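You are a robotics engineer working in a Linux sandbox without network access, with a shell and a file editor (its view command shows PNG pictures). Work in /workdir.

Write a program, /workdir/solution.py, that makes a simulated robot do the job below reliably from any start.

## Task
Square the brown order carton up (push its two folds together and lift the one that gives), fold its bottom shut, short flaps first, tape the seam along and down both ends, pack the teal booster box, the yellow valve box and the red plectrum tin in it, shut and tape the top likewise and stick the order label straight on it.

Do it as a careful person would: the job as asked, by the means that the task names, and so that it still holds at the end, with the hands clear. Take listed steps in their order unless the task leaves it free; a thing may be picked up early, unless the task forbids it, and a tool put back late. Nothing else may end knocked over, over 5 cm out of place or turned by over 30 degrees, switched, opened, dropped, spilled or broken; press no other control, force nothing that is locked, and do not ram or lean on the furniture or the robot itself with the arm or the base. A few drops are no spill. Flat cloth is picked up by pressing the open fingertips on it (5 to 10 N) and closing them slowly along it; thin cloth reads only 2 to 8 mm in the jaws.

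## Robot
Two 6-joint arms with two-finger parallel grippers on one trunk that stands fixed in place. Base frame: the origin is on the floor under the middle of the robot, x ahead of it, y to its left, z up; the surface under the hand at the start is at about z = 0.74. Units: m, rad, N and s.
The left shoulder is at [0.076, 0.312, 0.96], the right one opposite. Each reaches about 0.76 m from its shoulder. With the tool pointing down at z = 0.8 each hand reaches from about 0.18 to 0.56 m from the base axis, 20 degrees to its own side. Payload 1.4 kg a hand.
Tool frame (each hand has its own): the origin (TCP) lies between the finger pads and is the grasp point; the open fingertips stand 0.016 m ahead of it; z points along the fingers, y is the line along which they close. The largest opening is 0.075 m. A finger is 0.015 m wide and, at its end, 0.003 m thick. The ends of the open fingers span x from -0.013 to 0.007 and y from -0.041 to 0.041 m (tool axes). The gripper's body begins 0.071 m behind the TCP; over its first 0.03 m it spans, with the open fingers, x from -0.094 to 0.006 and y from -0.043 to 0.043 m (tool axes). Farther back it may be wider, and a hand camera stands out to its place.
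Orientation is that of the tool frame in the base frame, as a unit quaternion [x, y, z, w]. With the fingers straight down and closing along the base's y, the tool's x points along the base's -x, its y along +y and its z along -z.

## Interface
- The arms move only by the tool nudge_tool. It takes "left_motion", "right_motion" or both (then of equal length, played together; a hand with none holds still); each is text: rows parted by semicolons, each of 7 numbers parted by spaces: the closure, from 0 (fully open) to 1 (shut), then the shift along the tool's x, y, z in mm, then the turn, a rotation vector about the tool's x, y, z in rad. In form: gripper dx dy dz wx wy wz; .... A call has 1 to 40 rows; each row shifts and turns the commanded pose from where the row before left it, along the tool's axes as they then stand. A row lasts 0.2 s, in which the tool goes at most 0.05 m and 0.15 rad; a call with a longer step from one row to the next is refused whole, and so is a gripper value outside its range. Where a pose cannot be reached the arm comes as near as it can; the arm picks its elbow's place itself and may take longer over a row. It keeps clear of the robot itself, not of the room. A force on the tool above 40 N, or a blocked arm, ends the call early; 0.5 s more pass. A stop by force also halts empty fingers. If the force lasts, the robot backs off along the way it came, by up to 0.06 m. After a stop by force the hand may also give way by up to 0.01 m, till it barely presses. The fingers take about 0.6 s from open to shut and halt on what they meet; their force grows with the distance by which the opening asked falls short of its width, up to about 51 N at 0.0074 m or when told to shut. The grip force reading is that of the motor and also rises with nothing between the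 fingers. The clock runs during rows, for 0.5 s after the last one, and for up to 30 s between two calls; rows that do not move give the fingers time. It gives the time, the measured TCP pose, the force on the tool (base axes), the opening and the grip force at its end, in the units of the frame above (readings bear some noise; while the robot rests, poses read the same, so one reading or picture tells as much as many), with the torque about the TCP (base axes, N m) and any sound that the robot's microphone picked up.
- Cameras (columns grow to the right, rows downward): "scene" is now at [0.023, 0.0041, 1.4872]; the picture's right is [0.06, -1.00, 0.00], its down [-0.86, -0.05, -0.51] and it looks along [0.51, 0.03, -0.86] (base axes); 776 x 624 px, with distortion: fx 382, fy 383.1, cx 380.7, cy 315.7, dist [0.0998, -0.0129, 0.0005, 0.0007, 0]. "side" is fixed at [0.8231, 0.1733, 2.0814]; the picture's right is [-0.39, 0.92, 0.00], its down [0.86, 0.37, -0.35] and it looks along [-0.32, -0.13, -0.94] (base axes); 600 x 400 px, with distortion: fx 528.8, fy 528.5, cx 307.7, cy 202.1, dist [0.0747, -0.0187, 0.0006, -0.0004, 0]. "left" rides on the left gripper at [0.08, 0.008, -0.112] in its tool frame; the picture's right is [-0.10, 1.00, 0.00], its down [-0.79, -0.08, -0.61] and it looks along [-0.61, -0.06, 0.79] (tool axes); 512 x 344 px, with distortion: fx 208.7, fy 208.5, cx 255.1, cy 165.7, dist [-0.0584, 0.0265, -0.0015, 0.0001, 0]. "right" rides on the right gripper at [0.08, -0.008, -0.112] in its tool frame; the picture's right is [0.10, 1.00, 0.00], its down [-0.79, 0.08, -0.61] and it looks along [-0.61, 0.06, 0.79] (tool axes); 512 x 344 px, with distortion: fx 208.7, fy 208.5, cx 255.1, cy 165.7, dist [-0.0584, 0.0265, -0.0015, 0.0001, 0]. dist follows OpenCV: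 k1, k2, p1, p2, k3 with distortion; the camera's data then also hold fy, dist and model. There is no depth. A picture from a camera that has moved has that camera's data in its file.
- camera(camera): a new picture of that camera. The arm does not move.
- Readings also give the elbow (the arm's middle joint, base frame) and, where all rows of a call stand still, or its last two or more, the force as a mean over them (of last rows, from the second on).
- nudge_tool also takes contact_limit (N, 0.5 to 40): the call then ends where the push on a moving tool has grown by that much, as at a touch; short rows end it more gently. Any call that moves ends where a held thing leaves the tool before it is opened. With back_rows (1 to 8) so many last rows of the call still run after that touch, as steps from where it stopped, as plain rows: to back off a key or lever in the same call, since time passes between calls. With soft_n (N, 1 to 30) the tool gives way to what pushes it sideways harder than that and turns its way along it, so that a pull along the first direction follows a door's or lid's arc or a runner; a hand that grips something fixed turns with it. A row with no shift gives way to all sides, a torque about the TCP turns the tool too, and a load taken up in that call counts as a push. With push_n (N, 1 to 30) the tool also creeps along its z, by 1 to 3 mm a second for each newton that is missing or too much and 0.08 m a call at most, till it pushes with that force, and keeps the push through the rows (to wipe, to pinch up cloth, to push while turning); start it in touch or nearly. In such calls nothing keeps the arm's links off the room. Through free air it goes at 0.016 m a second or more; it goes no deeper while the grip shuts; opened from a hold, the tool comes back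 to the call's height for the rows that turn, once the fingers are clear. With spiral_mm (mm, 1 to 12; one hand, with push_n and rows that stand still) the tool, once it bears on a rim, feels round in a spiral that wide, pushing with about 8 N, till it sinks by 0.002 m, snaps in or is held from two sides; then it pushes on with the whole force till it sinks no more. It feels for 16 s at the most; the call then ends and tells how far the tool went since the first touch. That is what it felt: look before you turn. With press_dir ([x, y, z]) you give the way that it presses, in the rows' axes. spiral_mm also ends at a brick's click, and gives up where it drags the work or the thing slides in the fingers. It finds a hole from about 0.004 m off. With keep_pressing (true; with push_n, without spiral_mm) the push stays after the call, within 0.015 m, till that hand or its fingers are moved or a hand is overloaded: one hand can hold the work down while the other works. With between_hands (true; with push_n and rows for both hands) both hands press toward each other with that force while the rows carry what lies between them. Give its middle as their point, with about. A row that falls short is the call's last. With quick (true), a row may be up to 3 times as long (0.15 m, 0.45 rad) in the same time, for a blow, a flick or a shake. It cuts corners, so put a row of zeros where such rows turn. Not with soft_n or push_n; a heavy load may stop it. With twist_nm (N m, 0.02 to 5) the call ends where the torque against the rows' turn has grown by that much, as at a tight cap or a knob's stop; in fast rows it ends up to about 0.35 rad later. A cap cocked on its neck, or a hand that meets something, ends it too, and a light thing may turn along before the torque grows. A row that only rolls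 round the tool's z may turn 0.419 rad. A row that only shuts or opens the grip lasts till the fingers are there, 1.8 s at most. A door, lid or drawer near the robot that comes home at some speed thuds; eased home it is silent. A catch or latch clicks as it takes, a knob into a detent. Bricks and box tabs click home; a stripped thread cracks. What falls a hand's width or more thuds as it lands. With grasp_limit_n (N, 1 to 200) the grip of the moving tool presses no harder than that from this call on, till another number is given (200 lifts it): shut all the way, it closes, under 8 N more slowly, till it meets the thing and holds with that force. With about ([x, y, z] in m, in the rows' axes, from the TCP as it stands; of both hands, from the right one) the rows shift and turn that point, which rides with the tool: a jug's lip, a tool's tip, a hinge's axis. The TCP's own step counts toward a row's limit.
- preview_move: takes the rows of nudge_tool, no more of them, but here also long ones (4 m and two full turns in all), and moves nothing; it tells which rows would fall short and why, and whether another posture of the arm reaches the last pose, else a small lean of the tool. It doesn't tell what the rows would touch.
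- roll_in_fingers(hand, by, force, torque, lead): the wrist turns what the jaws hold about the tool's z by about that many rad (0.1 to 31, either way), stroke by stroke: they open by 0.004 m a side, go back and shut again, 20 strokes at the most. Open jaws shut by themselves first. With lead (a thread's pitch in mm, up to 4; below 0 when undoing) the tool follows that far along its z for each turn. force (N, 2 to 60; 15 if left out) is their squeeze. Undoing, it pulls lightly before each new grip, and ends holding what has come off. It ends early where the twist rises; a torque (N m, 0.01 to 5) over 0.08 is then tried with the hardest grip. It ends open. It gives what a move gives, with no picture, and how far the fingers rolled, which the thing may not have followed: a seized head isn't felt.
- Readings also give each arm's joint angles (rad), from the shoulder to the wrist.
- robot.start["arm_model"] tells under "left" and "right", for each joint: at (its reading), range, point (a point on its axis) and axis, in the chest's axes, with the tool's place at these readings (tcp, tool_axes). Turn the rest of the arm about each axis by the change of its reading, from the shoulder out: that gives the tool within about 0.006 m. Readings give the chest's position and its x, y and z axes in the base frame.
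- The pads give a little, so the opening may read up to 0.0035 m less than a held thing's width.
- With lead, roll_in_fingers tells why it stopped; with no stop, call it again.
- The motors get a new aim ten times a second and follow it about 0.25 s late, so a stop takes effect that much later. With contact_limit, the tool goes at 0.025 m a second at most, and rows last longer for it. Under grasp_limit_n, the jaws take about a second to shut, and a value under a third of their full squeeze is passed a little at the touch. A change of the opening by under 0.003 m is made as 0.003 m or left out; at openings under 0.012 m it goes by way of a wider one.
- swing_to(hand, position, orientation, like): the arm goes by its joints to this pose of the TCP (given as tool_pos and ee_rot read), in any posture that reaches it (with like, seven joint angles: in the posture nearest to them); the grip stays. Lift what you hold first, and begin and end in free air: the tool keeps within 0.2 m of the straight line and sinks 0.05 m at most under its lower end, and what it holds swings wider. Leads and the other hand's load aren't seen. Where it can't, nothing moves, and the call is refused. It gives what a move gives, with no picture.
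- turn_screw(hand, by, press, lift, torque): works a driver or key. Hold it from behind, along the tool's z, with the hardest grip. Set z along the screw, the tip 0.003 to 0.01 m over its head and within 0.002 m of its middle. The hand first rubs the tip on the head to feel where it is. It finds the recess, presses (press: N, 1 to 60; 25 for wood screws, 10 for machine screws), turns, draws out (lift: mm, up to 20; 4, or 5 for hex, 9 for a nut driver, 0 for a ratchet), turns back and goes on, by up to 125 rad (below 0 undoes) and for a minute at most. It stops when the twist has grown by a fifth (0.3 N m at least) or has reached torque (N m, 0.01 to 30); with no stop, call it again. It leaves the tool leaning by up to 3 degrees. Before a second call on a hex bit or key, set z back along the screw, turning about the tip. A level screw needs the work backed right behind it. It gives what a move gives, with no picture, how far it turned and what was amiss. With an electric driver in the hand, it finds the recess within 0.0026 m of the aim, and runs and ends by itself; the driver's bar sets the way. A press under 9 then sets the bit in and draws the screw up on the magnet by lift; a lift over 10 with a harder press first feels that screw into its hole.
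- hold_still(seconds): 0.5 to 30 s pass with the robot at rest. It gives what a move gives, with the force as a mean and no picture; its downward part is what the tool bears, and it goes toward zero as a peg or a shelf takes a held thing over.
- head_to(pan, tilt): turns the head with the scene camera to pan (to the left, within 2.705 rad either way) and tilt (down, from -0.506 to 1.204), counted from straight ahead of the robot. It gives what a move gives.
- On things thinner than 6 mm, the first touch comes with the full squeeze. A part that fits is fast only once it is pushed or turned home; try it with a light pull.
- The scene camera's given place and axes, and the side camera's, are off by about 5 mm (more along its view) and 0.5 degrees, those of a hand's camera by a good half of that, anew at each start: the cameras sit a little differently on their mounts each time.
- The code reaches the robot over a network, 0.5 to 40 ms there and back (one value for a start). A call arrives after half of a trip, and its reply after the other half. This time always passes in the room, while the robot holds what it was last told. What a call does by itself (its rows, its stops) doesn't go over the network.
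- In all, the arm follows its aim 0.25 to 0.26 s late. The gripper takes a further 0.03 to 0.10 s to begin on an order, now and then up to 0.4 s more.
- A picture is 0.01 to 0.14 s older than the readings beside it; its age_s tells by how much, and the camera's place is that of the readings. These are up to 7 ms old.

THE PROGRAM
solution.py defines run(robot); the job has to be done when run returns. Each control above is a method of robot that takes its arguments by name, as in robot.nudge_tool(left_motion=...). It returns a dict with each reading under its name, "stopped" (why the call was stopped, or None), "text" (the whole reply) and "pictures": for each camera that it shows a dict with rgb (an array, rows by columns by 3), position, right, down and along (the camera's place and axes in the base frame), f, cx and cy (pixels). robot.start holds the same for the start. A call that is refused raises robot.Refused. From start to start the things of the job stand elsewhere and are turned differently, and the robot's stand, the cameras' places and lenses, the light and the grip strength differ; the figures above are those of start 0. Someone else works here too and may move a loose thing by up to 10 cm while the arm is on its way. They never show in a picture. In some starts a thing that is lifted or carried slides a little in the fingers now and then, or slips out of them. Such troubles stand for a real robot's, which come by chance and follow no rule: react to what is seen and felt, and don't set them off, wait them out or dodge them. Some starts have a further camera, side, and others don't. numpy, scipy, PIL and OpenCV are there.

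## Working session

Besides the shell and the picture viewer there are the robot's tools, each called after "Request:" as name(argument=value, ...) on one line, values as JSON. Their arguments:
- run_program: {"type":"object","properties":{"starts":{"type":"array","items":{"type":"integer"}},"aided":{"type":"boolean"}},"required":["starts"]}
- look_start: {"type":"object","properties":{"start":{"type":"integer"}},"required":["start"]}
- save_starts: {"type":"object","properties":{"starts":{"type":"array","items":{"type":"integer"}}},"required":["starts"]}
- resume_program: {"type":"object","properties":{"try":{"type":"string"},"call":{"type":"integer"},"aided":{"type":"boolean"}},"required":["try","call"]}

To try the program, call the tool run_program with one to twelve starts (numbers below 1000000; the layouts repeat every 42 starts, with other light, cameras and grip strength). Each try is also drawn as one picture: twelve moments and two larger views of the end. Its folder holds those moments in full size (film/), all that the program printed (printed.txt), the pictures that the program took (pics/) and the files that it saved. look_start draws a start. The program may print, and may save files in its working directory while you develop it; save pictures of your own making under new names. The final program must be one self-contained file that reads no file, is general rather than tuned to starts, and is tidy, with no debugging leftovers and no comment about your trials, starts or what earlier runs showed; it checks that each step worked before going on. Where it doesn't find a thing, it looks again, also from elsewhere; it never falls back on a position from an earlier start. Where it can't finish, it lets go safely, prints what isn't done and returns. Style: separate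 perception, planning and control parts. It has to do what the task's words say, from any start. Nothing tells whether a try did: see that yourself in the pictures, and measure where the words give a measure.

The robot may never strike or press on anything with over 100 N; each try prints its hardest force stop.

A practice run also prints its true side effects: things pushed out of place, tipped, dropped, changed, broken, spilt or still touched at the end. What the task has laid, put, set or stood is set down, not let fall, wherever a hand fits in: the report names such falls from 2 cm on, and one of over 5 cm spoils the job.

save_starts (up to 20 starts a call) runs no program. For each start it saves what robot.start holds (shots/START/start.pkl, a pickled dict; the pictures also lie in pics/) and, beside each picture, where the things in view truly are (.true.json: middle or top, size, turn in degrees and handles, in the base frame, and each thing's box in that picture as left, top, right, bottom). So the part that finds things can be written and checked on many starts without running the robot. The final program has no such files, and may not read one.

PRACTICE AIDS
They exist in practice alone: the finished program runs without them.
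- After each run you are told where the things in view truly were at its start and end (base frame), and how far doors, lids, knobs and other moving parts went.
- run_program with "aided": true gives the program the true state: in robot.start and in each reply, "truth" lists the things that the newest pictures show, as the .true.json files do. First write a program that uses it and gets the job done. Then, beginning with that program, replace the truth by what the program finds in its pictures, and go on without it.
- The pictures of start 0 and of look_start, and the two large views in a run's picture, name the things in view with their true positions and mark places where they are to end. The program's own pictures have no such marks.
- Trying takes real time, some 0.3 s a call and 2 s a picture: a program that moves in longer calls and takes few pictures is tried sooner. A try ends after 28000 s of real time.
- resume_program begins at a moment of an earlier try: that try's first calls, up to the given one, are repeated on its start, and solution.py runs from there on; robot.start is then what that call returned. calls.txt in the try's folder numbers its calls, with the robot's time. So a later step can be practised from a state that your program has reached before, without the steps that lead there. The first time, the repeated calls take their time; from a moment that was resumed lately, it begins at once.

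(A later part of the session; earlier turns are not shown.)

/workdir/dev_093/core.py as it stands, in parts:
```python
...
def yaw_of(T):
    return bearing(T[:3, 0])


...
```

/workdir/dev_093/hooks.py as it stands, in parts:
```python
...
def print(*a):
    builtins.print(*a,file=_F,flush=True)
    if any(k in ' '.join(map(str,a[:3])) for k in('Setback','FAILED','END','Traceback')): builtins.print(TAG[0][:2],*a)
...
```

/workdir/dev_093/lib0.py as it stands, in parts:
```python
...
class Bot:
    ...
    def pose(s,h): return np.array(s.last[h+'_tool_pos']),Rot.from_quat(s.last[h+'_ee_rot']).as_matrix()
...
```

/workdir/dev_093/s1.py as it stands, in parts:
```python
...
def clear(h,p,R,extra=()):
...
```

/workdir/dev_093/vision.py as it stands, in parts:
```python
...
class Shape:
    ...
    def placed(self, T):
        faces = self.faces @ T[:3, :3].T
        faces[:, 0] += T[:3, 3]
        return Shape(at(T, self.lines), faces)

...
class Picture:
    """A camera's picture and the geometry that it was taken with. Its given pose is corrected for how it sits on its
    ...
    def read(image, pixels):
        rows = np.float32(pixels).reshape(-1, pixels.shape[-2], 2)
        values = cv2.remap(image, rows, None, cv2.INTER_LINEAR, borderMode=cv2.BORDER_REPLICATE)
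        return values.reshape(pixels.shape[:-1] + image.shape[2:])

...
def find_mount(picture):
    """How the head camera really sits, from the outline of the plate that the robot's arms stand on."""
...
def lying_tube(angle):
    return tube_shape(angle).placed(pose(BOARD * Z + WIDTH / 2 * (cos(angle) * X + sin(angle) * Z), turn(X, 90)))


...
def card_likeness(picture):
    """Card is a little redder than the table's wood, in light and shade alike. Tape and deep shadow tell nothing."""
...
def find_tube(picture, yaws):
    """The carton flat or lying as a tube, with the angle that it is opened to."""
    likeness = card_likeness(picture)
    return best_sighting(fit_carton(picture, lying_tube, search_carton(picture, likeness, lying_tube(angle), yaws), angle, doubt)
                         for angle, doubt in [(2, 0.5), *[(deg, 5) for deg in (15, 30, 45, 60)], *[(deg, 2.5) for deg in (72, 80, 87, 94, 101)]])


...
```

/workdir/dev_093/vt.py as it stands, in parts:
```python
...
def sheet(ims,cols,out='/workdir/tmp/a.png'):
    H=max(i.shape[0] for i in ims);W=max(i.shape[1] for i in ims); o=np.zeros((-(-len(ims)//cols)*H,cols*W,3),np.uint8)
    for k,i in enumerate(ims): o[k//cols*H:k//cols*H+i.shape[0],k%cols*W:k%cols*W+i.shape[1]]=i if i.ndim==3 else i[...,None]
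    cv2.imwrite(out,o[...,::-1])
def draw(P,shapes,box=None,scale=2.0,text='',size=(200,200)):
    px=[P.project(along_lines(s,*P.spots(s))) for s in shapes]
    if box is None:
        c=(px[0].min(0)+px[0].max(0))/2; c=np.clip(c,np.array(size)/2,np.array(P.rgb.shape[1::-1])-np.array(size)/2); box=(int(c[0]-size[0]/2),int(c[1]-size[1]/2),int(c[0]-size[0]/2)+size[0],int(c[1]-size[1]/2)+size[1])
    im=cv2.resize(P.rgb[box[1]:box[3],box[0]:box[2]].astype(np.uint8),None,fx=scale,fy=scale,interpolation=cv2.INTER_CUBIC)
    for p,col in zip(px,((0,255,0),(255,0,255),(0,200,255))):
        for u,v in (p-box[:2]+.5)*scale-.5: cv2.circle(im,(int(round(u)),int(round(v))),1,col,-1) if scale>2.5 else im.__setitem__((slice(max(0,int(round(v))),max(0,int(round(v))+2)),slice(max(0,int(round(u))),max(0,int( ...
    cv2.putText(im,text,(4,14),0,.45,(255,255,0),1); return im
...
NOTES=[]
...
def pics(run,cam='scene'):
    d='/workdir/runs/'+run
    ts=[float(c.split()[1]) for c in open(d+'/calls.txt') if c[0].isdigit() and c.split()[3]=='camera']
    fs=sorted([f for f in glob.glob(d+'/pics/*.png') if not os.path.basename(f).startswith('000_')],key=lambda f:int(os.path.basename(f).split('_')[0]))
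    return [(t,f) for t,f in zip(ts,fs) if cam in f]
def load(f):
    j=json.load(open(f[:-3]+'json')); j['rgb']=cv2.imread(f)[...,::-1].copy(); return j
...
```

View /workdir/tmp/a.png

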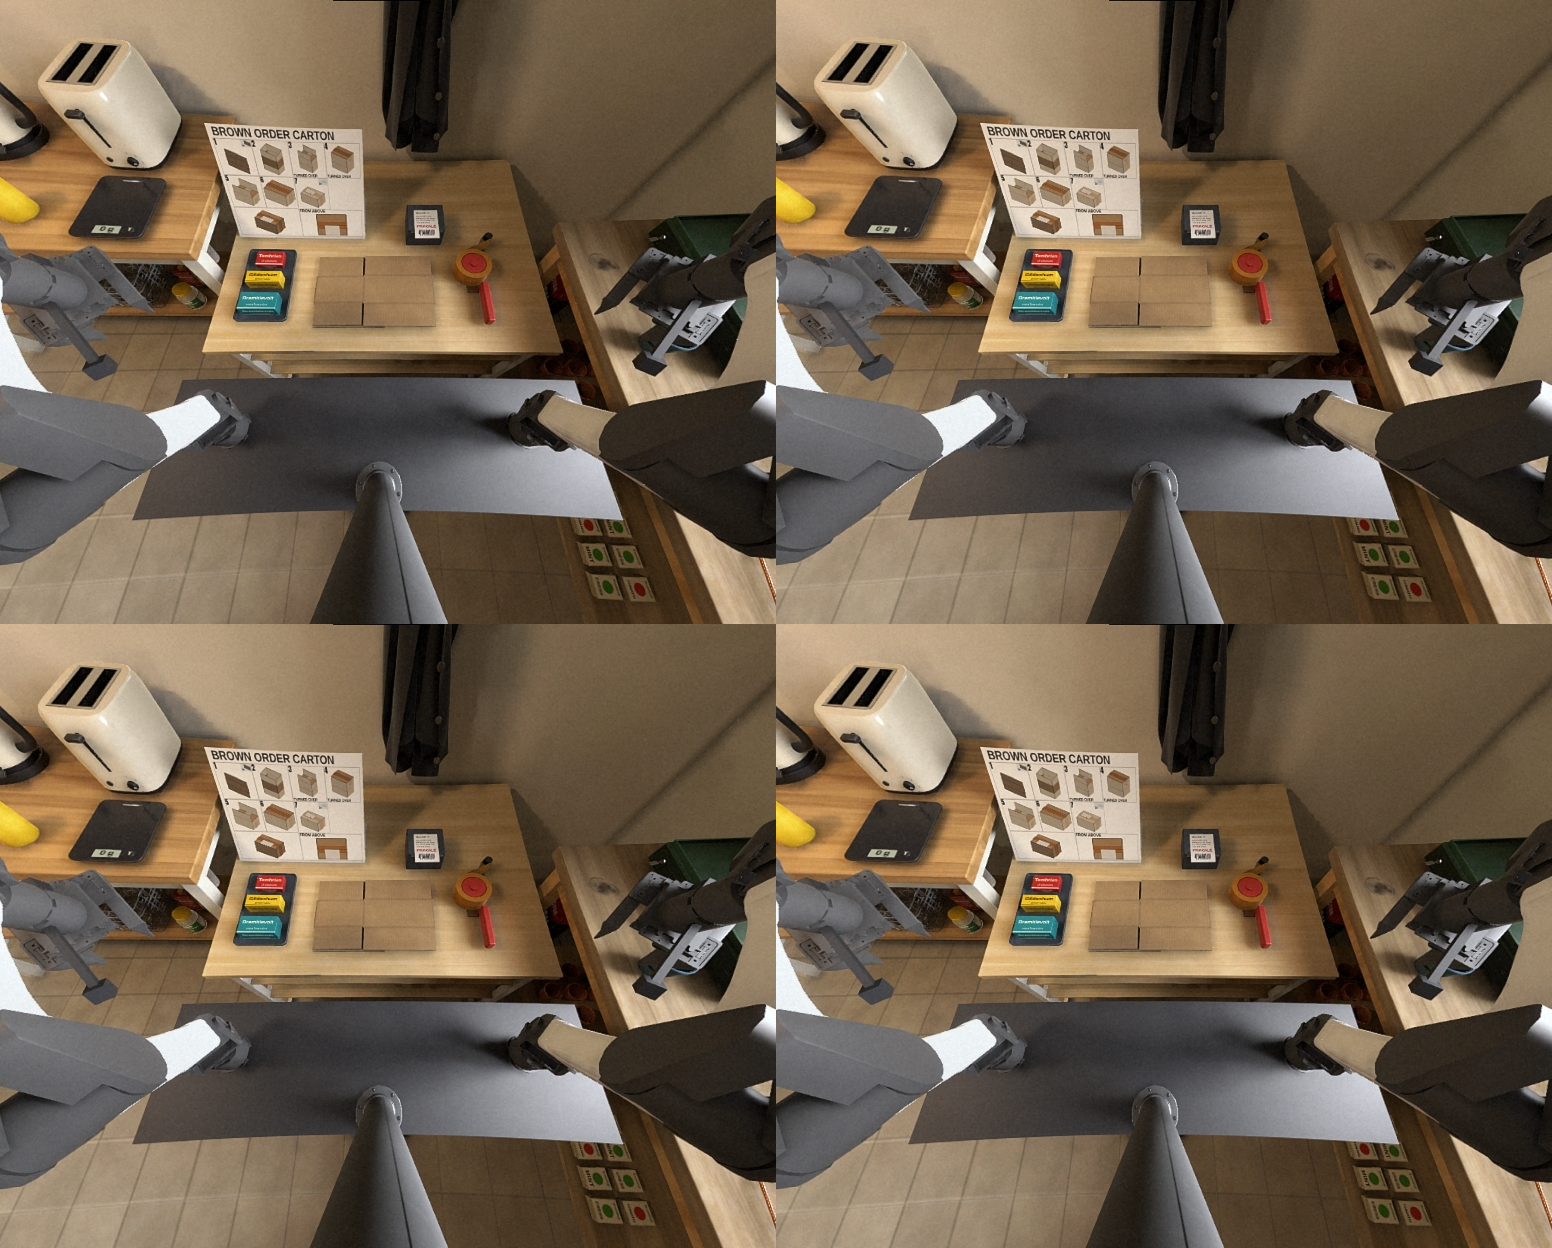

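```bash
cd /workdir && cat > tmp/t41.py <<'E'
exec(open('/workdir/dev/vt.py').read())
P=pics('093_start1016'); M=find_mount(Picture(load(P[0][1]))); print(M[:3,3],Rotation.from_matrix(M[:3,:3]).as_rotvec(degrees=True))
ims=[]
for t,f in P[6:12]:
    p=Picture(load(f),M); NOTES.clear()
    r=find_tube(p,(-138,-41,8)); print(round(t),r.pose[:3,3],yaw_of(r.pose),r[1:])
    ims.append(draw(p,[lying_tube(r.angles).placed(r.pose)],box=(190,170,590,380),scale=1.5))
L=card_likeness(p); print(L.shape,L.min(),L.max())
ims.append(cv2.resize(np.clip((L[170:380,190:590]+1)*127,0,255).astype(np.uint8),None,fx=1.5,fy=1.5))
sheet(ims[3:],2)
E
python3 tmp/t41.py; sed -n 300,374p dev/vision.py; sed -n 66,81p dev/eyes.py
```

```text
[ 0.004 -0.004 -0.01 ] [ 0.16   0.075 -0.139]
12 [ 0.367 -0.286  0.74 ] -90.10290432715819 (<__main__.Shape object at 0x7fd138902e10>, np.float64(26.43433466701164), np.float64(32.53101557770882), np.float64(0.6686680349926633))
13 [ 0.384 -0.281  0.74 ] -89.35075710026246 (<__main__.Shape object at 0x7fd138903bf0>, np.float64(1.9644449867007812), np.float64(25.484521916675423), np.float64(0.6505374365860274))
51 [ 0.365 -0.279  0.74 ] -91.54180236855849 (<__main__.Shape object at 0x7fd138902630>, np.float64(2.086516364329167), np.float64(24.72818942073002), np.float64(0.6391843413764116))
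60 [ 0.335 -0.277  0.74 ] -94.04988198219621 (<__main__.Shape object at 0x7fd138903a70>, np.float64(68.96465150893022), np.float64(23.871284281297775), np.float64(0.583389230837401))
98 [ 0.366 -0.285  0.74 ] -90.11644401776765 (<__main__.Shape object at 0x7fd138902450>, np.float64(26.419575849673553), np.float64(29.77308599224638), np.float64(0.6458905567074258))
109 [ 0.355 -0.282  0.74 ] -89.7570092845787 (<__main__.Shape object at 0x7fd138903e30>, np.float64(31.802655069723844), np.float64(29.178865848453988), np.float64(0.634429974496504))
(624, 776) -1.0 1.0

def arm_cover(hand, tool, width):
    joints, cube = chain(hand, nearest_posture(hand, tool))[1], corners(-0.045 * np.ones(3), 0.045 * np.ones(3))
    links = [np.vstack([a + cube, b + cube]) for a, b in zip(joints, [*joints[1:5], at(tool, (-0.044, 0, -0.12))])]
    return links + hand_cover(tool, width) + [at(tool, corners((0, -0.02, -0.135), (0.1, 0.02, -0.09)))]


def tube_shape(angle, upper=(0, 0, 0, 0), lower=True):
    """The carton standing round its middle. The upper flaps' angles: left and right end, left and right flank."""
    across = WIDTH / 2 * heading(angle)
    inner = np.array([-LENGTH / 2 * X + across, -LENGTH / 2 * X - across, LENGTH / 2 * X - across, LENGTH / 2 * X + across])
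    shape = Shape()
    for (start, end), folded, long in zip(loop(inner), np.take(upper, (0, 3, 1, 2)), (0, 1, 0, 1)):
        along = unit(end - start)
        out, half = np.cross(along, Z), (HEIGHT + 0.001) / 2 - BOARD * (1 - long)
        start, side = start + BOARD * out, end - start
        wall = panel(start - half * Z, side, 2 * half * Z)
        up = cos(folded) * Z - sin(folded) * out
        hinge = start + half * Z + BOARD / 2 * (np.cross(along, up) - out) + SLOT * along
        flap = panel(hinge, side - 2 * SLOT * along, (FLAP + 0.0015 * long) * up)
        foot = panel(start - half * Z + SLOT * along, side - 2 * SLOT * along, -(FLAP + 0.0015 * long) * Z)
        shape += Shape(flap.lines[int(folded < 25):], flap.faces) + Shape(wall.lines[[3] if lower else [0, 3]], wall.faces)
        shape += Shape(foot.lines[1:], foot.faces) if lower else Shape()
    return shape


SLOT = 0.002


def lying_tube(angle):
    return tube_shape(angle).placed(pose(BOARD * Z + WIDTH / 2 * (cos(angle) * X + sin(angle) * Z), turn(X, 90)))


OPEN, SHUT = (0, 0, 0, 0), (93, 93, 90, 90)
STAGES = (OPEN, (93, 93, 0, 0), (93, 93, 0, 54), (93, 93, 54, 54), SHUT)
ON_END = block((BOTTOM_UP, 2 * FLANK - 0.001, 2 * END - 0.001)).placed(pose(END * Z))


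def standing_carton(level, flaps, angle=90):
    """Taped shut, it is a plain block."""
    if tuple(flaps) == SHUT:
        return block((2 * END - 0.001, 2 * FLANK - 0.001, level)).placed(pose(level / 2 * Z))
    return tube_shape(angle, flaps, level == BOTTOM_UP).placed(pose((level - (HEIGHT + 0.001) / 2) * Z))


def card_likeness(picture):
    """Card is a little redder than the table's wood, in light and shade alike. Tape and deep shadow tell nothing."""
    light, red, yellow = picture.soft.transpose(2, 0, 1)
    table = picture.sample(picture.soft, level_grid(np.arange(0.38, 0.8, 0.01), np.arange(-0.5, 0.3, 0.01), TABLE)).reshape(-1, 3)
    table = table[table[:, 2] > 0.7 * np.median(table[:, 2])]
    tint = red - 0.5 * yellow - np.percentile(table[:, 1] - 0.5 * table[:, 2], 30)
    likeness = np.minimum(above(tint, 0.03, 0.02), above(yellow, 0.55 * np.median(table[:, 2]), 0.04))
    likeness[(red > np.median(table[:, 1]) + 0.25) | (light < np.median(table[:, 0]) - 1.5)] = 0
    return likeness


Sighting = collections.namedtuple('Sighting', 'pose shape angles evidence support')


def fit_carton(picture, shape_of, T, angle, doubt):
    """The shape depends on the angle between the walls."""
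    x, y, yaw, angle = picture.fit(lambda x, y, yaw, angle: shape_of(angle).placed(flat_pose(x, y, yaw)),
                                   (*T[:2, 3], yaw_of(T), angle), (0.01, 0.01, 4, doubt))
    T, shape = flat_pose(x, y, yaw), shape_of(angle)
    return Sighting(T, shape, angle, *picture.judge(shape.placed(T)))


def best_sighting(sightings):
    return max(sightings, key=lambda sighting: sighting.evidence)


def search_carton(picture, likeness, shape, yaws):
    return picture.search([(likeness, shape.surface(0.035))], TABLE, (0.26, 0.66, 0.015), (-0.27, 0.28, 0.015), yaws, shape)


        picture = self.look()
        edge, left = find_table_edge(picture), max(self.item(name, gun)[1, 3] for name in ITEMS) + 0.065
        return Room(edge, find_clutter(picture, edge), left, find_table_end(picture, edge, gun[1, 3] - 0.07))

    # ---------------------------------------------------------------- the carton
    def _carton(self, finder, yaw):
        def sure(picture):
            found = finder(picture, (yaw - 32, yaw + 33, 8))
            if found.support < 0.62:
                found = best_sighting([found, finder(picture, (yaw - 88, yaw + 89, 8))])
            check(found.support > 0.55, 'no carton fits')
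            return found

        self.last = self._find('carton', sure)
        return self.last
```

View /workdir/tmp/a.png

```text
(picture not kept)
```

```bash
cd /workdir && cat > tmp/t42.py <<'E'
exec(open('/workdir/dev/vt.py').read())
ims=[]
P=pics('093_start1012')
for T in (1156,1276,1398,1647,1770,1906):
    t,f=[p for p in P if p[0]<=T+0.6][-1]; im=cv2.resize(load(f)['rgb'][150:370,300:560],None,fx=1.5,fy=1.5); cv2.putText(im,'1012 %d'%t,(4,14),0,.5,(255,255,0),1); ims.append(im)
P=pics('093_start1018')
for T in (929,990,1010,1028,1055,1280):
    t,f=[p for p in P if p[0]<=T+0.6][-1]; im=cv2.resize(load(f)['rgb'][170:390,270:530],None,fx=1.5,fy=1.5); cv2.putText(im,'1018 %d'%t,(4,14),0,.5,(255,255,0),1); ims.append(im)
sheet(ims,4,'/workdir/tmp/b.png')
E
python3 tmp/t42.py; awk '$2>960 && $2<1060' runs/093_start1018/calls.txt | cut -c1-150 | head -70
```

```text
686 961.9 s nudge_tool
687 961.9 s preview_move
688 963.0 s nudge_tool
689 963.0 s preview_move
690 964.5 s nudge_tool
691 964.6 s preview_move
692 966.1 s nudge_tool
693 966.2 s preview_move
694 971.3 s nudge_tool
695 971.3 s camera
696 971.4 s preview_move
697 973.3 s nudge_tool
698 973.4 s preview_move
699 976.1 s nudge_tool
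700 976.1 s preview_move
701 977.0 s nudge_tool
702 977.0 s preview_move
703 979.0 s nudge_tool
704 979.0 s camera
705 979.0 s preview_move
706 980.9 s nudge_tool
707 981.0 s preview_move
708 986.3 s nudge_tool
709 986.3 s camera
710 990.6 s preview_move
711 995.1 s nudge_tool
712 995.1 s camera
713 995.3 s preview_move
714 997.0 s nudge_tool
715 997.0 s preview_move
716 998.4 s nudge_tool
717 998.4 s preview_move
718 1003.6 s nudge_tool
719 1003.7 s preview_move
720 1004.6 s nudge_tool
721 1004.6 s preview_move
722 1005.5 s nudge_tool
723 1005.5 s preview_move
724 1006.5 s nudge_tool
725 1006.5 s preview_move
726 1007.7 s nudge_tool
727 1007.7 s preview_move
728 1008.8 s nudge_tool
729 1008.9 s preview_move
730 1015.2 s nudge_tool
731 1015.2 s camera
732 1019.4 s preview_move
733 1024.3 s nudge_tool
734 1024.3 s camera
735 1024.5 s preview_move
736 1025.4 s nudge_tool
737 1025.4 s preview_move
738 1027.6 s nudge_tool
739 1027.6 s preview_move
740 1030.2 s nudge_tool
741 1030.2 s preview_move
742 1031.5 s nudge_tool
743 1031.6 s preview_move
744 1033.5 s nudge_tool
745 1033.5 s preview_move
746 1035.2 s nudge_tool
747 1035.4 s preview_move
748 1042.1 s nudge_tool
749 1042.1 s camera
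750 1046.0 s preview_move
751 1050.9 s nudge_tool
752 1050.9 s camera
753 1051.1 s preview_move
754 1052.0 s nudge_tool
755 1052.1 s preview_move
```

View /workdir/tmp/b.png

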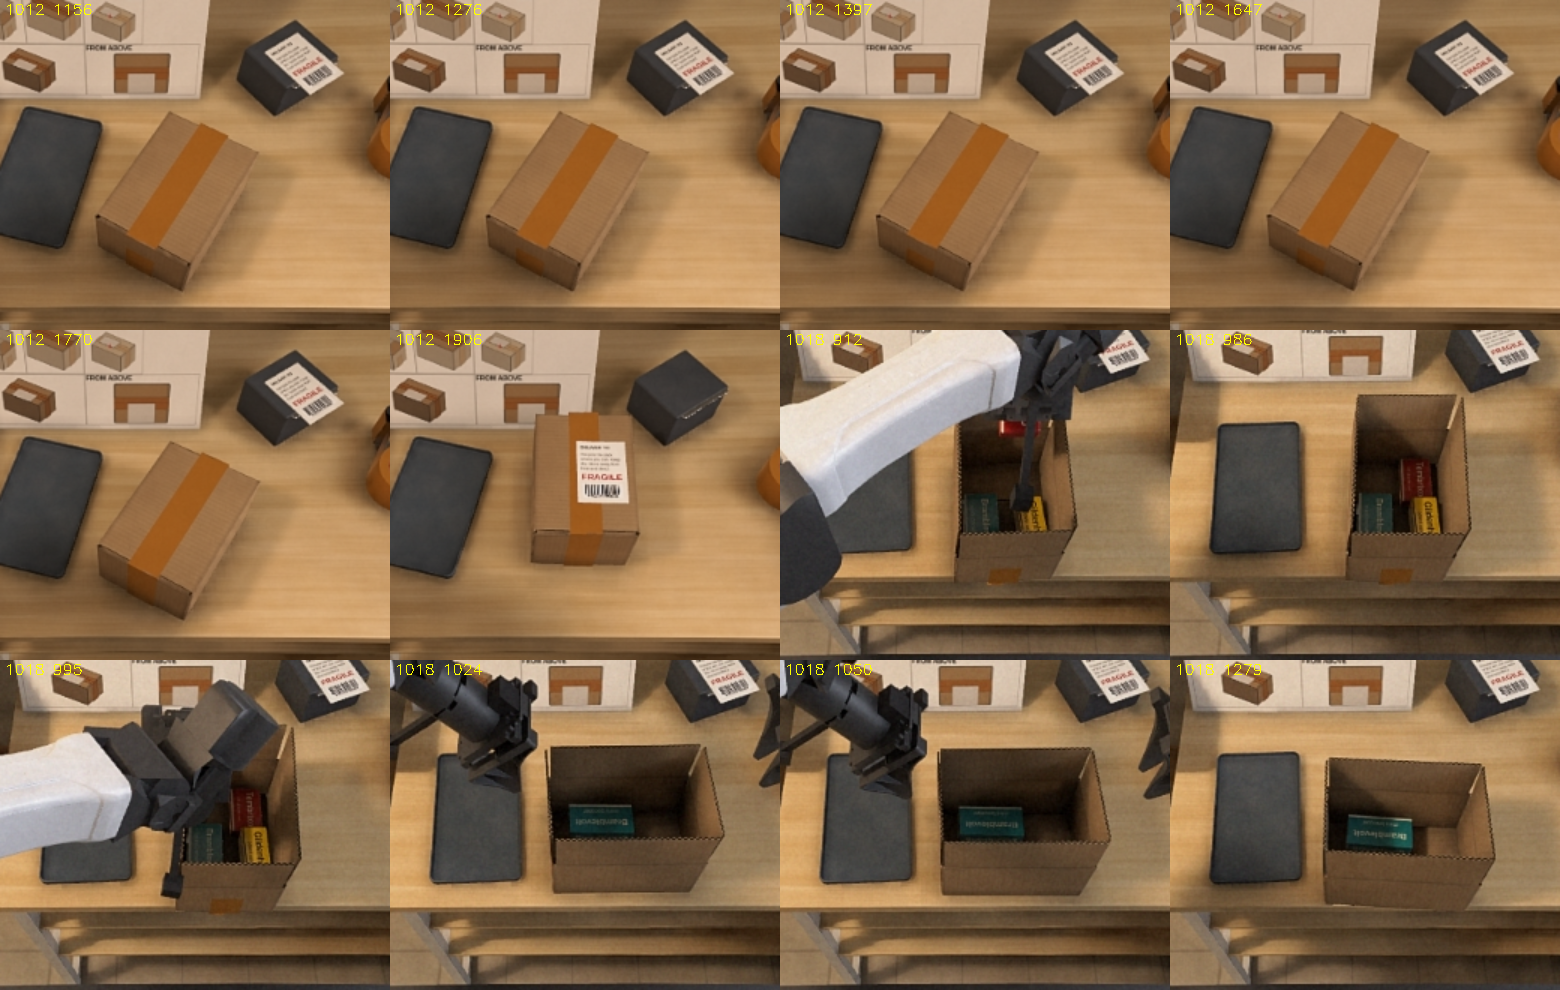

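```bash
cd /workdir && grep -n "    def search" -A26 dev/vision.py; grep -n "    def judge" -A14 dev/vision.py; grep -n "def fold_short_flaps" -A32 dev/steps.py; grep -n "^class ShortFlaps" -A48 dev/moves.py; grep -n "def plan_crosswise" -A14 dev/*.py | cut -c1-190;  grep -n "def leeway_at_short_flaps" -A8 dev/*.py | cut -c1-190
```

```text
178:    def search(self, patches, level, xs, ys, yaws, outline=None):
179-        """The pose in which the points of each patch lie best on their likeness, and the outline on edges."""
180-        def outline_fits(places, deg):
181-            shape = outline.placed(pose(places.mean(0), turn(Z, deg)))
182-            index, part = (values[::3] for values in self.spots(shape))
183-            return self.on_edges(shape, index, part, places[:, None] - places.mean(0)).mean(1) if len(index) else 0.0
184-
185-        def score(places, deg):
186-            return (sum(self.sample(likeness, places[:, None] + points @ turn(Z, deg).T).mean(1) for likeness, points in patches)
187-                    + (1.5 * outline_fits(places, deg) if outline else 0))
188-
189-        patches = [(likeness * self.free, points) for likeness, points in patches]
190-        grids = [np.arange(*grid) for grid in (xs, ys, yaws)]
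191-        for shrink in (3, 9, None):
192-            places = level_grid(*grids[:2], level).reshape(-1, 3)
193-            scores = np.array([score(places, deg) for deg in grids[2]])
194-            row, column = np.unravel_index(scores.argmax(), scores.shape)
195-            found = (*places[column, :2], grids[2][row])
196-            if not shrink:
197-                return flat_pose(*found, level)
198-            grids = [value + np.arange(-4, 5) * grid[2] / shrink for value, grid in zip(found, (xs, ys, yaws))]
199-
200-    def adjust(self, shape, T, spread, likeness=None, windows=(4, 2.5, 1.5, 1, 0.7)):
201-        """The pose near this one at which the shape's edges lie on the picture's. The spread is in m and degrees."""
202-        return T @ small_pose(*self.fit(lambda *error: shape.placed(T @ small_pose(*error)), np.zeros(6), spread, windows, likeness))
203-
204-    def colour(self, *names):
142:    def judge(self, shape):
143-        """How well the picture bears out the visible edges: summed over their length, and as a mean from 0 to 1.
144-        Edges that fall together count once."""
145-        index, part = self.spots(shape)
146-        if not len(index):
147-            return 0.0, 0.0
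148-        offsets = np.arange(-2.5, 2.6, FINE)
149-        pixels, _, clear = self.edges_across(shape, index, part, offsets)
150-        support, weight = (clear * np.exp(-offsets ** 2 / 3)).max(1), 1 / np.exp(-cdist(pixels, pixels, 'sqeuclidean') / 8).sum(1)
151-        return weight @ (support - 0.4), np.average(support, weights=weight)
152-
153-    def pulls(self, shapes, offsets, likeness):
154-        """For places on the first shape's edges: how far off the other shapes' are, and the picture's edges there."""
155-        index, part = self.spots(shapes[0])
156-        check(len(index) > 8, 'the thing is out of view')
274:    def fold_short_flaps(self):
275-        arms = self.arms
276-        self.turn_carton(self.crosswise, 0.03, 9)
277-        plan, standing = ShortFlaps(self.carton, self.level), self.unyielding or [h for h in HANDS if self.flaps['ends'][h] < 45]
278-        arms.opening.update(left=0.04, right=0.04)
279-        self.approach_carton(**plan.clear())
280-        if len(standing) == 1:
281-            fold = functools.partial(plan.one, *standing)
282-            arms.both([fold(0, off=0.025)], step=0.02)
283-            arms.both([fold(0, 1), fold(0, 3), fold(25, 3.5), fold(50, 3.5), fold(85, 4)], step=0.008, rest=2)
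284-            peek(standing)
285-            arms.both([fold(60, off=0.005), fold(25, off=0.02), fold(0, off=0.025)], step=0.02)
286-        arms.both([plan.both(0, off=0.03)])
287-        arms.both([plan.both(0, 3), plan.both(25, 3)], step=0.008)
288-        peek('started')
289-        arms.both([plan.both(50, 3), plan.both(75, 3), plan.both(100, 5), plan.both(140, 6)], step=0.01)
290-        peek('deep')
291-        arms.wait(8)
292-        arms.both([plan.both(90, off=0.005), plan.both(70, off=0.05)], step=0.015)
293-        arms.move(**plan.clear())
294-        self.withdraw()
295-        self.look_at_carton()
296-        slid = self.carton[:3, 3] - plan.C[:3, 3]
297-        self.unyielding = [h for h, out in ENDS.items() if slid @ direction(plan.C, out) < -0.025]
298-        check(not self.unyielding, 'a short flap pushed the carton along')
299-        self.turn_carton(self.spot, 0.015, 5)
300-        check(min(self.flaps['ends'].values()) > 55, 'a short flap did not stay folded')
301-
302-    def fold_long_flaps(self):
303-        """What jams a long flap is a short one that has sprung up."""
304-        if self.jammed and max(self.flaps['flanks'].values()) < 40:
305-            self.jammed = False
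306-            self.fold_short_flaps()
129:class ShortFlaps:
130-    """Both are pushed at once, slanting down, so that the table keeps the carton from sliding or shearing. If only one
131-    gives, that one braces the carton, and its hand can stand against the wall while the other flap is started."""
132-
133-    def __init__(self, C, level):
134-        self.C, self.level = C, level
135-
136-    def _press(self, hand, angle, force, off, along=None, steepness=50):
137-        along = along or np.interp(angle, (75, 125), (0.055, 0.045))
138-        place, normal = on_flap(self.C, self.level, ENDS[hand], angle, along, off)
139-        R = pointing(-direction(self.C, ENDS[hand]), np.interp(angle, (0, 100, 140), (steepness, 62, 72)))
140-        return touch(place, eased(hand, place, R, margin=0.15), -force * normal)
141-
142-    def one(self, hand, angle, force=0.0, off=0.0):
143-        other = other_hand(hand)
144-        return {hand: self._press(hand, angle, force, off, None, 36), other: self._press(other, 0, force * cos(angle), off, -0.017, 36)}
145-
146-    def both(self, angle, force=0.0, off=0.0):
147-        return {h: self._press(h, angle, force, off) for h in HANDS}
148-
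149-    def clear(self):
150-        return {h: goal.shifted(0.05 * Z) for h, goal in self.both(0, off=0.04).items()}
151-
152-
153-class LongFlap:
154-    """One hand folds the long flap on its side, the other stands against the opposite side, just above its hinge if
155-    the flap there is still upright. Each pushes along the line from its wrist to its tip, in which the arm is stiffest.
156-    The packed boxes keep the near short flap from being creased deeply, so it springs up and would jam a long flap.
157-    Then the other hand holds it down: astride the opposite long flap while that is upright, else through that flap."""
158-    PUSHES = ((8, 5.5), (18, 6.5), (30, 7), (42, 7.5), (55, 8), (70, 8.5), (82, 9), (90, 11))     # degrees, N
159-
160-    def __init__(self, C, level, hand, other_angle):
161-        self.C, self.level, self.hand, self.other = C, level, hand, other_hand(hand)
162-        self.stop = 0.015 if other_angle < 25 else -0.017
163-        self.astride, self.through = level == UPRIGHT and other_angle < 25, level == UPRIGHT and other_angle >= 25
164-        self.openings = {hand: 0, self.other: 0.04 * self.astride}
165-        self.play = dict.fromkeys(HANDS, 0.0)
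166-
167-    @property
168-    def inward(self):
169-        return {h: -direction(self.C, out) for h, out in FLANKS.items()}
170-
171-    def _straddle(self, force, off, up=0.0):
172-        inward, along = self.inward[self.other], self.C[:3, 0]
173-        place = at(self.C, (FLANK + min(off, 0.016) - self.play[self.other]) * FLANKS[self.other] + (-0.052, 0, self.level - 0.006 + up))
174-        R = axes(sin(13) * along + sin(4) * inward - Z, x=-along)
175-        return touch(place, eased(self.other, place, R, axis=R[:, 1]), force * inward - 1.5 * Z * (not up), NAIL - side(self.other) * 0.02 * Y)
176-
177-    def _press(self, hand, angle, along, force, off, brace=0.0):
dev/plan.py:115:def plan_crosswise(room, spot, leeway_at):
dev/plan.py-116-    """Where the carton can stand with a short flap towards either hand, and leaves the arms leeway for what they do there."""
dev/plan.py-117-    def cost(C):
dev/plan.py-118-        front = at(C, corners((-END, -FLANK, 0), (END, FLANK, 0)))[:, 0].min()
dev/plan.py-119-        return (lack(room.gap(C, (-END, -FLANK), (END, FLANK)), front + 0.015 - room.edge, wanted=0.03) + 2 * lack(leeway_at(C), wanted=0.2)
dev/plan.py-120-                + (np.linalg.norm(C[:2, 3] - spot[:2, 3] + (0.02, 0)) / 0.08) ** 2 + ((yaw_of(C) + 92) / 25) ** 2)
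dev/plan.py-121-
dev/plan.py-122-    return min((flat_pose(x, y, deg) for x in np.arange(0.37, 0.471, 0.01) for y in np.arange(-0.1, 0.081, 0.01)
dev/plan.py-123-                for deg in range(-105, -85, 3)), key=cost)
dev/plan.py-124-
dev/plan.py-125-
dev/plan.py-126-def leeway_to_stand_up(C):
dev/plan.py-127-    return min(leeway('right', shifted(standing_up(C, shifted(C, 0.01 * X), 1, 0), up * Z)) for up in (0, 0.055))
dev/plan.py-128-
dev/plan.py-129-
dev/plan.py:130:def leeway_at_short_flaps(C):
dev/plan.py-131-    return min(reach(h, on_flap(C, BOTTOM_UP, out, 0, 0.055)[0], pointing(-direction(C, out), 50)) for h, out in ENDS.items())
```

```bash
cd /workdir && cat > tmp/t43.py <<'E'
exec(open('/workdir/dev/vt.py').read())
ims=[]
P=pics('093_start1012')
for T in (1156,1276,1398,1522,1647,1770):
    t,f=[p for p in P if p[0]<=T+0.6][-1]; im=cv2.resize(np.clip(load(f)['rgb'][285:355,355:445]*1.5,0,255).astype(np.uint8),None,fx=4,fy=4,interpolation=cv2.INTER_CUBIC); cv2.putText(im,'1012 %d'%t,(4,14),0,.5,(255,255,0),1); ims.append(im)
sheet(ims,3,'/workdir/tmp/b.png')
E
python3 tmp/t43.py; sed -n 425,480p dev/steps.py; grep -n "def seam_is_taped" -A8 dev/eyes.py; grep -n "^class Lane" -A60 dev/*.py | cut -d- -f3- | cut -c1-170
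```

```text
        """Over the rim, leaning so that the blade stays clear, and down the wall."""
        self.roll(lane, (0.005, lane.TOP, 24, 0, -6))
        self.roll(lane, (0.035, lane.TOP, 38, 0, -6))
        self.roll(lane, (0.06, lane.TOP, 48, 0, -6))
        with contextlib.suppress(Failed):
            self.sight_gun(lane, TAPE_ROLL, lane.TOP - 0.002)
        self.roll(lane, (0.075, lane.TOP, 49, 0, -6))
        _, z = self.roll(lane, (0.09, lane.TOP, 49, 0, -5))
        lane.higher += z - lane.TOP + 2 * lane.FLEX
        for ahead in np.arange(0.1, END + 0.04, 0.005):
            s, z = self.roll(lane, (ahead, lane.TOP, 50, 0, -4))
            if z < 0:
                break
        lane.ahead += s - lane.WALL
        self.roll(lane, (lane.WALL, -0.005, 53, -1, -1.5), (lane.WALL, -0.012, 54, -4.5, -1))
        lane.sag = -0.03 - self.roll(lane, (lane.WALL, -0.03, 54, -5.5, -1))[1]
        self.roll(lane, (lane.WALL, -lane.tail - 0.004, 54, -5.5, -1))

    def cut_tape(self, lane):
        """Raising the gun brings its blade against the tape."""
        self.arms.sounds.clear()
        for lean in (44, 37, 30, 22):
            self.roll(lane, (lane.WALL, -lane.tail - 0.003, lean, -4))
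            if 'snap' in self.arms.sounds:
                break
        self.arms.move(right=lane.gun(lane.WALL + 0.025, -lane.tail, 32), step=0.012)

    def tape(self):
        arms, self.gun = self.arms, self.eyes.gun()
        if not near(self.gun, self.parking, 0.015, 7):
            self.move_gun(self.parking)
        self.slide_carton(self.spot, 0.022, 4)
        self.take_gun(TAPING)
        lane = Lane(self.carton, self.level)
        arms.move(right=shifted(arms.goal['right'].T, (self.level + 0.03) * Z), step=0.02)
        arms.opening['left'] = 0.065
        self.approach_carton(left=lane.over_both_flaps(0.08), right=lane.gun(-0.16, 0.03, 20, aside=0.12), step=0.025)
        arms.move(left=[lane.over_both_flaps(0.035, 4), lane.over_both_flaps(0.015, 10), lane.over_both_flaps(0, 16)], step=0.008)
        self.feel_top(lane)
        self.sight_gun(lane, GUN, lane.roller(arms.pose('right'))[1])
        self.tape_far_end(lane)
        taken = 'rip' in arms.sounds
        arms.move(left=[lane.over_both_flaps(0, 8), lane.over_both_flaps(0.015), lane.over_both_flaps(0.025, aside=-0.03)], step=0.01)
        arms.opening['left'] = 0
        arms.move(left=[lane.over_both_flaps(0.03, aside=-0.11), lane.beside_the_tape(0.03)])
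        arms.move(left=[lane.beside_the_tape(0.005), lane.beside_the_tape(0, 18)], step=0.01)
        self.tape_near_end(lane)
        whole = taken and 'snap' not in arms.sounds
        self.cut_tape(lane)
        arms.move(left=[lane.beside_the_tape(0), lane.beside_the_tape(0.04), lane.beside_the_tape(0.07).shifted(-0.08 * lane.across)], step=0.02)
        self.withdraw('left')
        arms.move(right=[lane.gun(lane.WALL + 0.025, 0.05, 25), lane.gun(-0.03, 0.06, 25, aside=0.13)], step=0.02)
        self.park_gun()
        self.look_at_carton()
        check(whole, 'the tape tore')
        check(self.eyes.seam_is_taped(self.carton, self.level), 'the tape does not cover the seam')
119:    def seam_is_taped(self, C, level):
120-        """The head sees the top and the near end."""
121-        picture = self.look()
122-        return taped_part(picture, C, along_the_seam(level), 0.2) > 0.9 and tape_runs_down(picture, C, level)
123-
124-    # ---------------------------------------------------------------- the tape gun
125-    def gun(self):
126-        return self._find('tape gun', lambda picture: find_gun(picture, [(*ANYWHERE, (-180, 180, 10))], FROM_THE_HEAD))
127-
dev/moves.py:227:class Lane:
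    """The tape's way over the carton: s runs along the seam towards the robot, z up from the carton's top."""
    WALL, TOP = END + ROLLER_RADIUS, ROLLER_RADIUS                   # of the roller's middle
    FLEX = 0.0011                                                    # m / N that the roller yields unread

    def __init__(self, C, level):
        self.travel, self.across = -C[:3, 0], -C[:3, 1]
        self.top, self.tail, self.grip = at(C, (level + BOARD / 2) * Z), TAILS[level], TAPING
        self.ahead = self.higher = 0.0                               # of the reading, from the roller itself
        self.drift = self.sag = 0.0                                  # of the arm, from where it is sent

    def place(self, s, z, aside=0.0):
        return self.top + s * self.travel + aside * self.across + z * Z

    def gun(self, s, z, lean, forward=0.0, up=0.0, aside=0.0):
        """The roller at this place, the gun standing on it and leaning towards the robot."""
        R = axes(self.across, x=-sin(lean) * self.travel - cos(lean) * Z)
        place = self.place(s + self.ahead, z + self.higher + self.sag * (z < -0.025), aside - self.drift)
        return Goal(pose(place - R @ ROLLER, R) @ self.grip, forward * self.travel + up * Z, at(inv(self.grip), ROLLER))

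    def roller(self, tool):
        """Its s, its z, and how far it is to the side."""
        place = at(tool @ inv(self.grip), ROLLER) - self.top
        return place @ self.travel - self.ahead, place[2] - self.higher, place @ self.across

    def over_both_flaps(self, z, press=0.0, aside=0.0):
        return touch(self.place(0.05, z, aside), pointing(-self.travel, 60), -press * Z)

    def beside_the_tape(self, z, press=0.0):
        R = eased('left', self.place(0, 0, -0.062), pointing(turn(Z, 40) @ self.across, 48), axis=Z)
        return touch(self.place(0, z, -0.062), R, -press * Z)


class Flip:
    """Turns the carton end over end: it is lifted between two fingertips beside its centre of gravity, swings round,
    and is drawn down over its lowest edge. The right hand rolls along, so that the friction at its tip helps.
    A stage tells how far the tips are towards the robot, their height, and that roll."""
    WHOLE = ((-0.032, 0.083, 0), (-0.005, 0.13, 25), (0.01, 0.16, 60), (-0.005, 0.198, 90), (-0.03, 0.198, 115),
             (-0.03, 0.172, 115), (0.0, 0.168, 115), (0.02, 0.153, 115), (0.04, 0.132, 115), (0.058, 0.105, 115))
    HALF = ((0.003, 0.108, 0), (0.02, 0.135, 25), (0.02, 0.165, 60), (-0.03, 0.165, 90),
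            (-0.03, 0.14, 90), (-0.01, 0.12, 90), (0.01, 0.098, 90))

    def __init__(self, C, quarters):
        self.C = C
        self.stages = np.array(self.HALF) * (quarters, 1, max(quarters, 0)) if quarters else np.array(self.WHOLE)
        self.middle = np.array([0.03 * quarters, 0.12, 0])
        self.inward = {h: -direction(C, out) for h, out in FLANKS.items()}
        self.play = dict.fromkeys(HANDS, 0.0)
        self.corner = {h: NAIL + np.clip(0.05 * self._axes(h, *self.stages[0])[:, 0] @ self.inward[h], -0.007, 0.007) * X for h in HANDS}

    def _axes(self, hand, s, z, roll):
        down, inward = 5 + roll if hand == 'right' else 22, self.inward[hand]
        R = axes(cos(14) * inward - sin(14) * Z, x=-cos(down) * self.C[:3, 0] - sin(down) * Z)
        return eased(hand, [self.place(hand, s, z, off) for off in (0, 0.02)], R, margin=0.15, axis=Z)

    def place(self, hand, s, z, off):
        return at(self.C, (FLANK + off - self.play[hand]) * FLANKS[hand] + (-s, 0, z))

    def clasp(self, s, z, roll, force=0.0, off=0.0):
        """A hand that stands at a slant meets the wall with the corner of its tip."""
        return {h: touch(self.place(h, s, z, off), self._axes(h, s, z, roll), force * (0.1 * Z + self.inward[h]), self.corner[h])
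```

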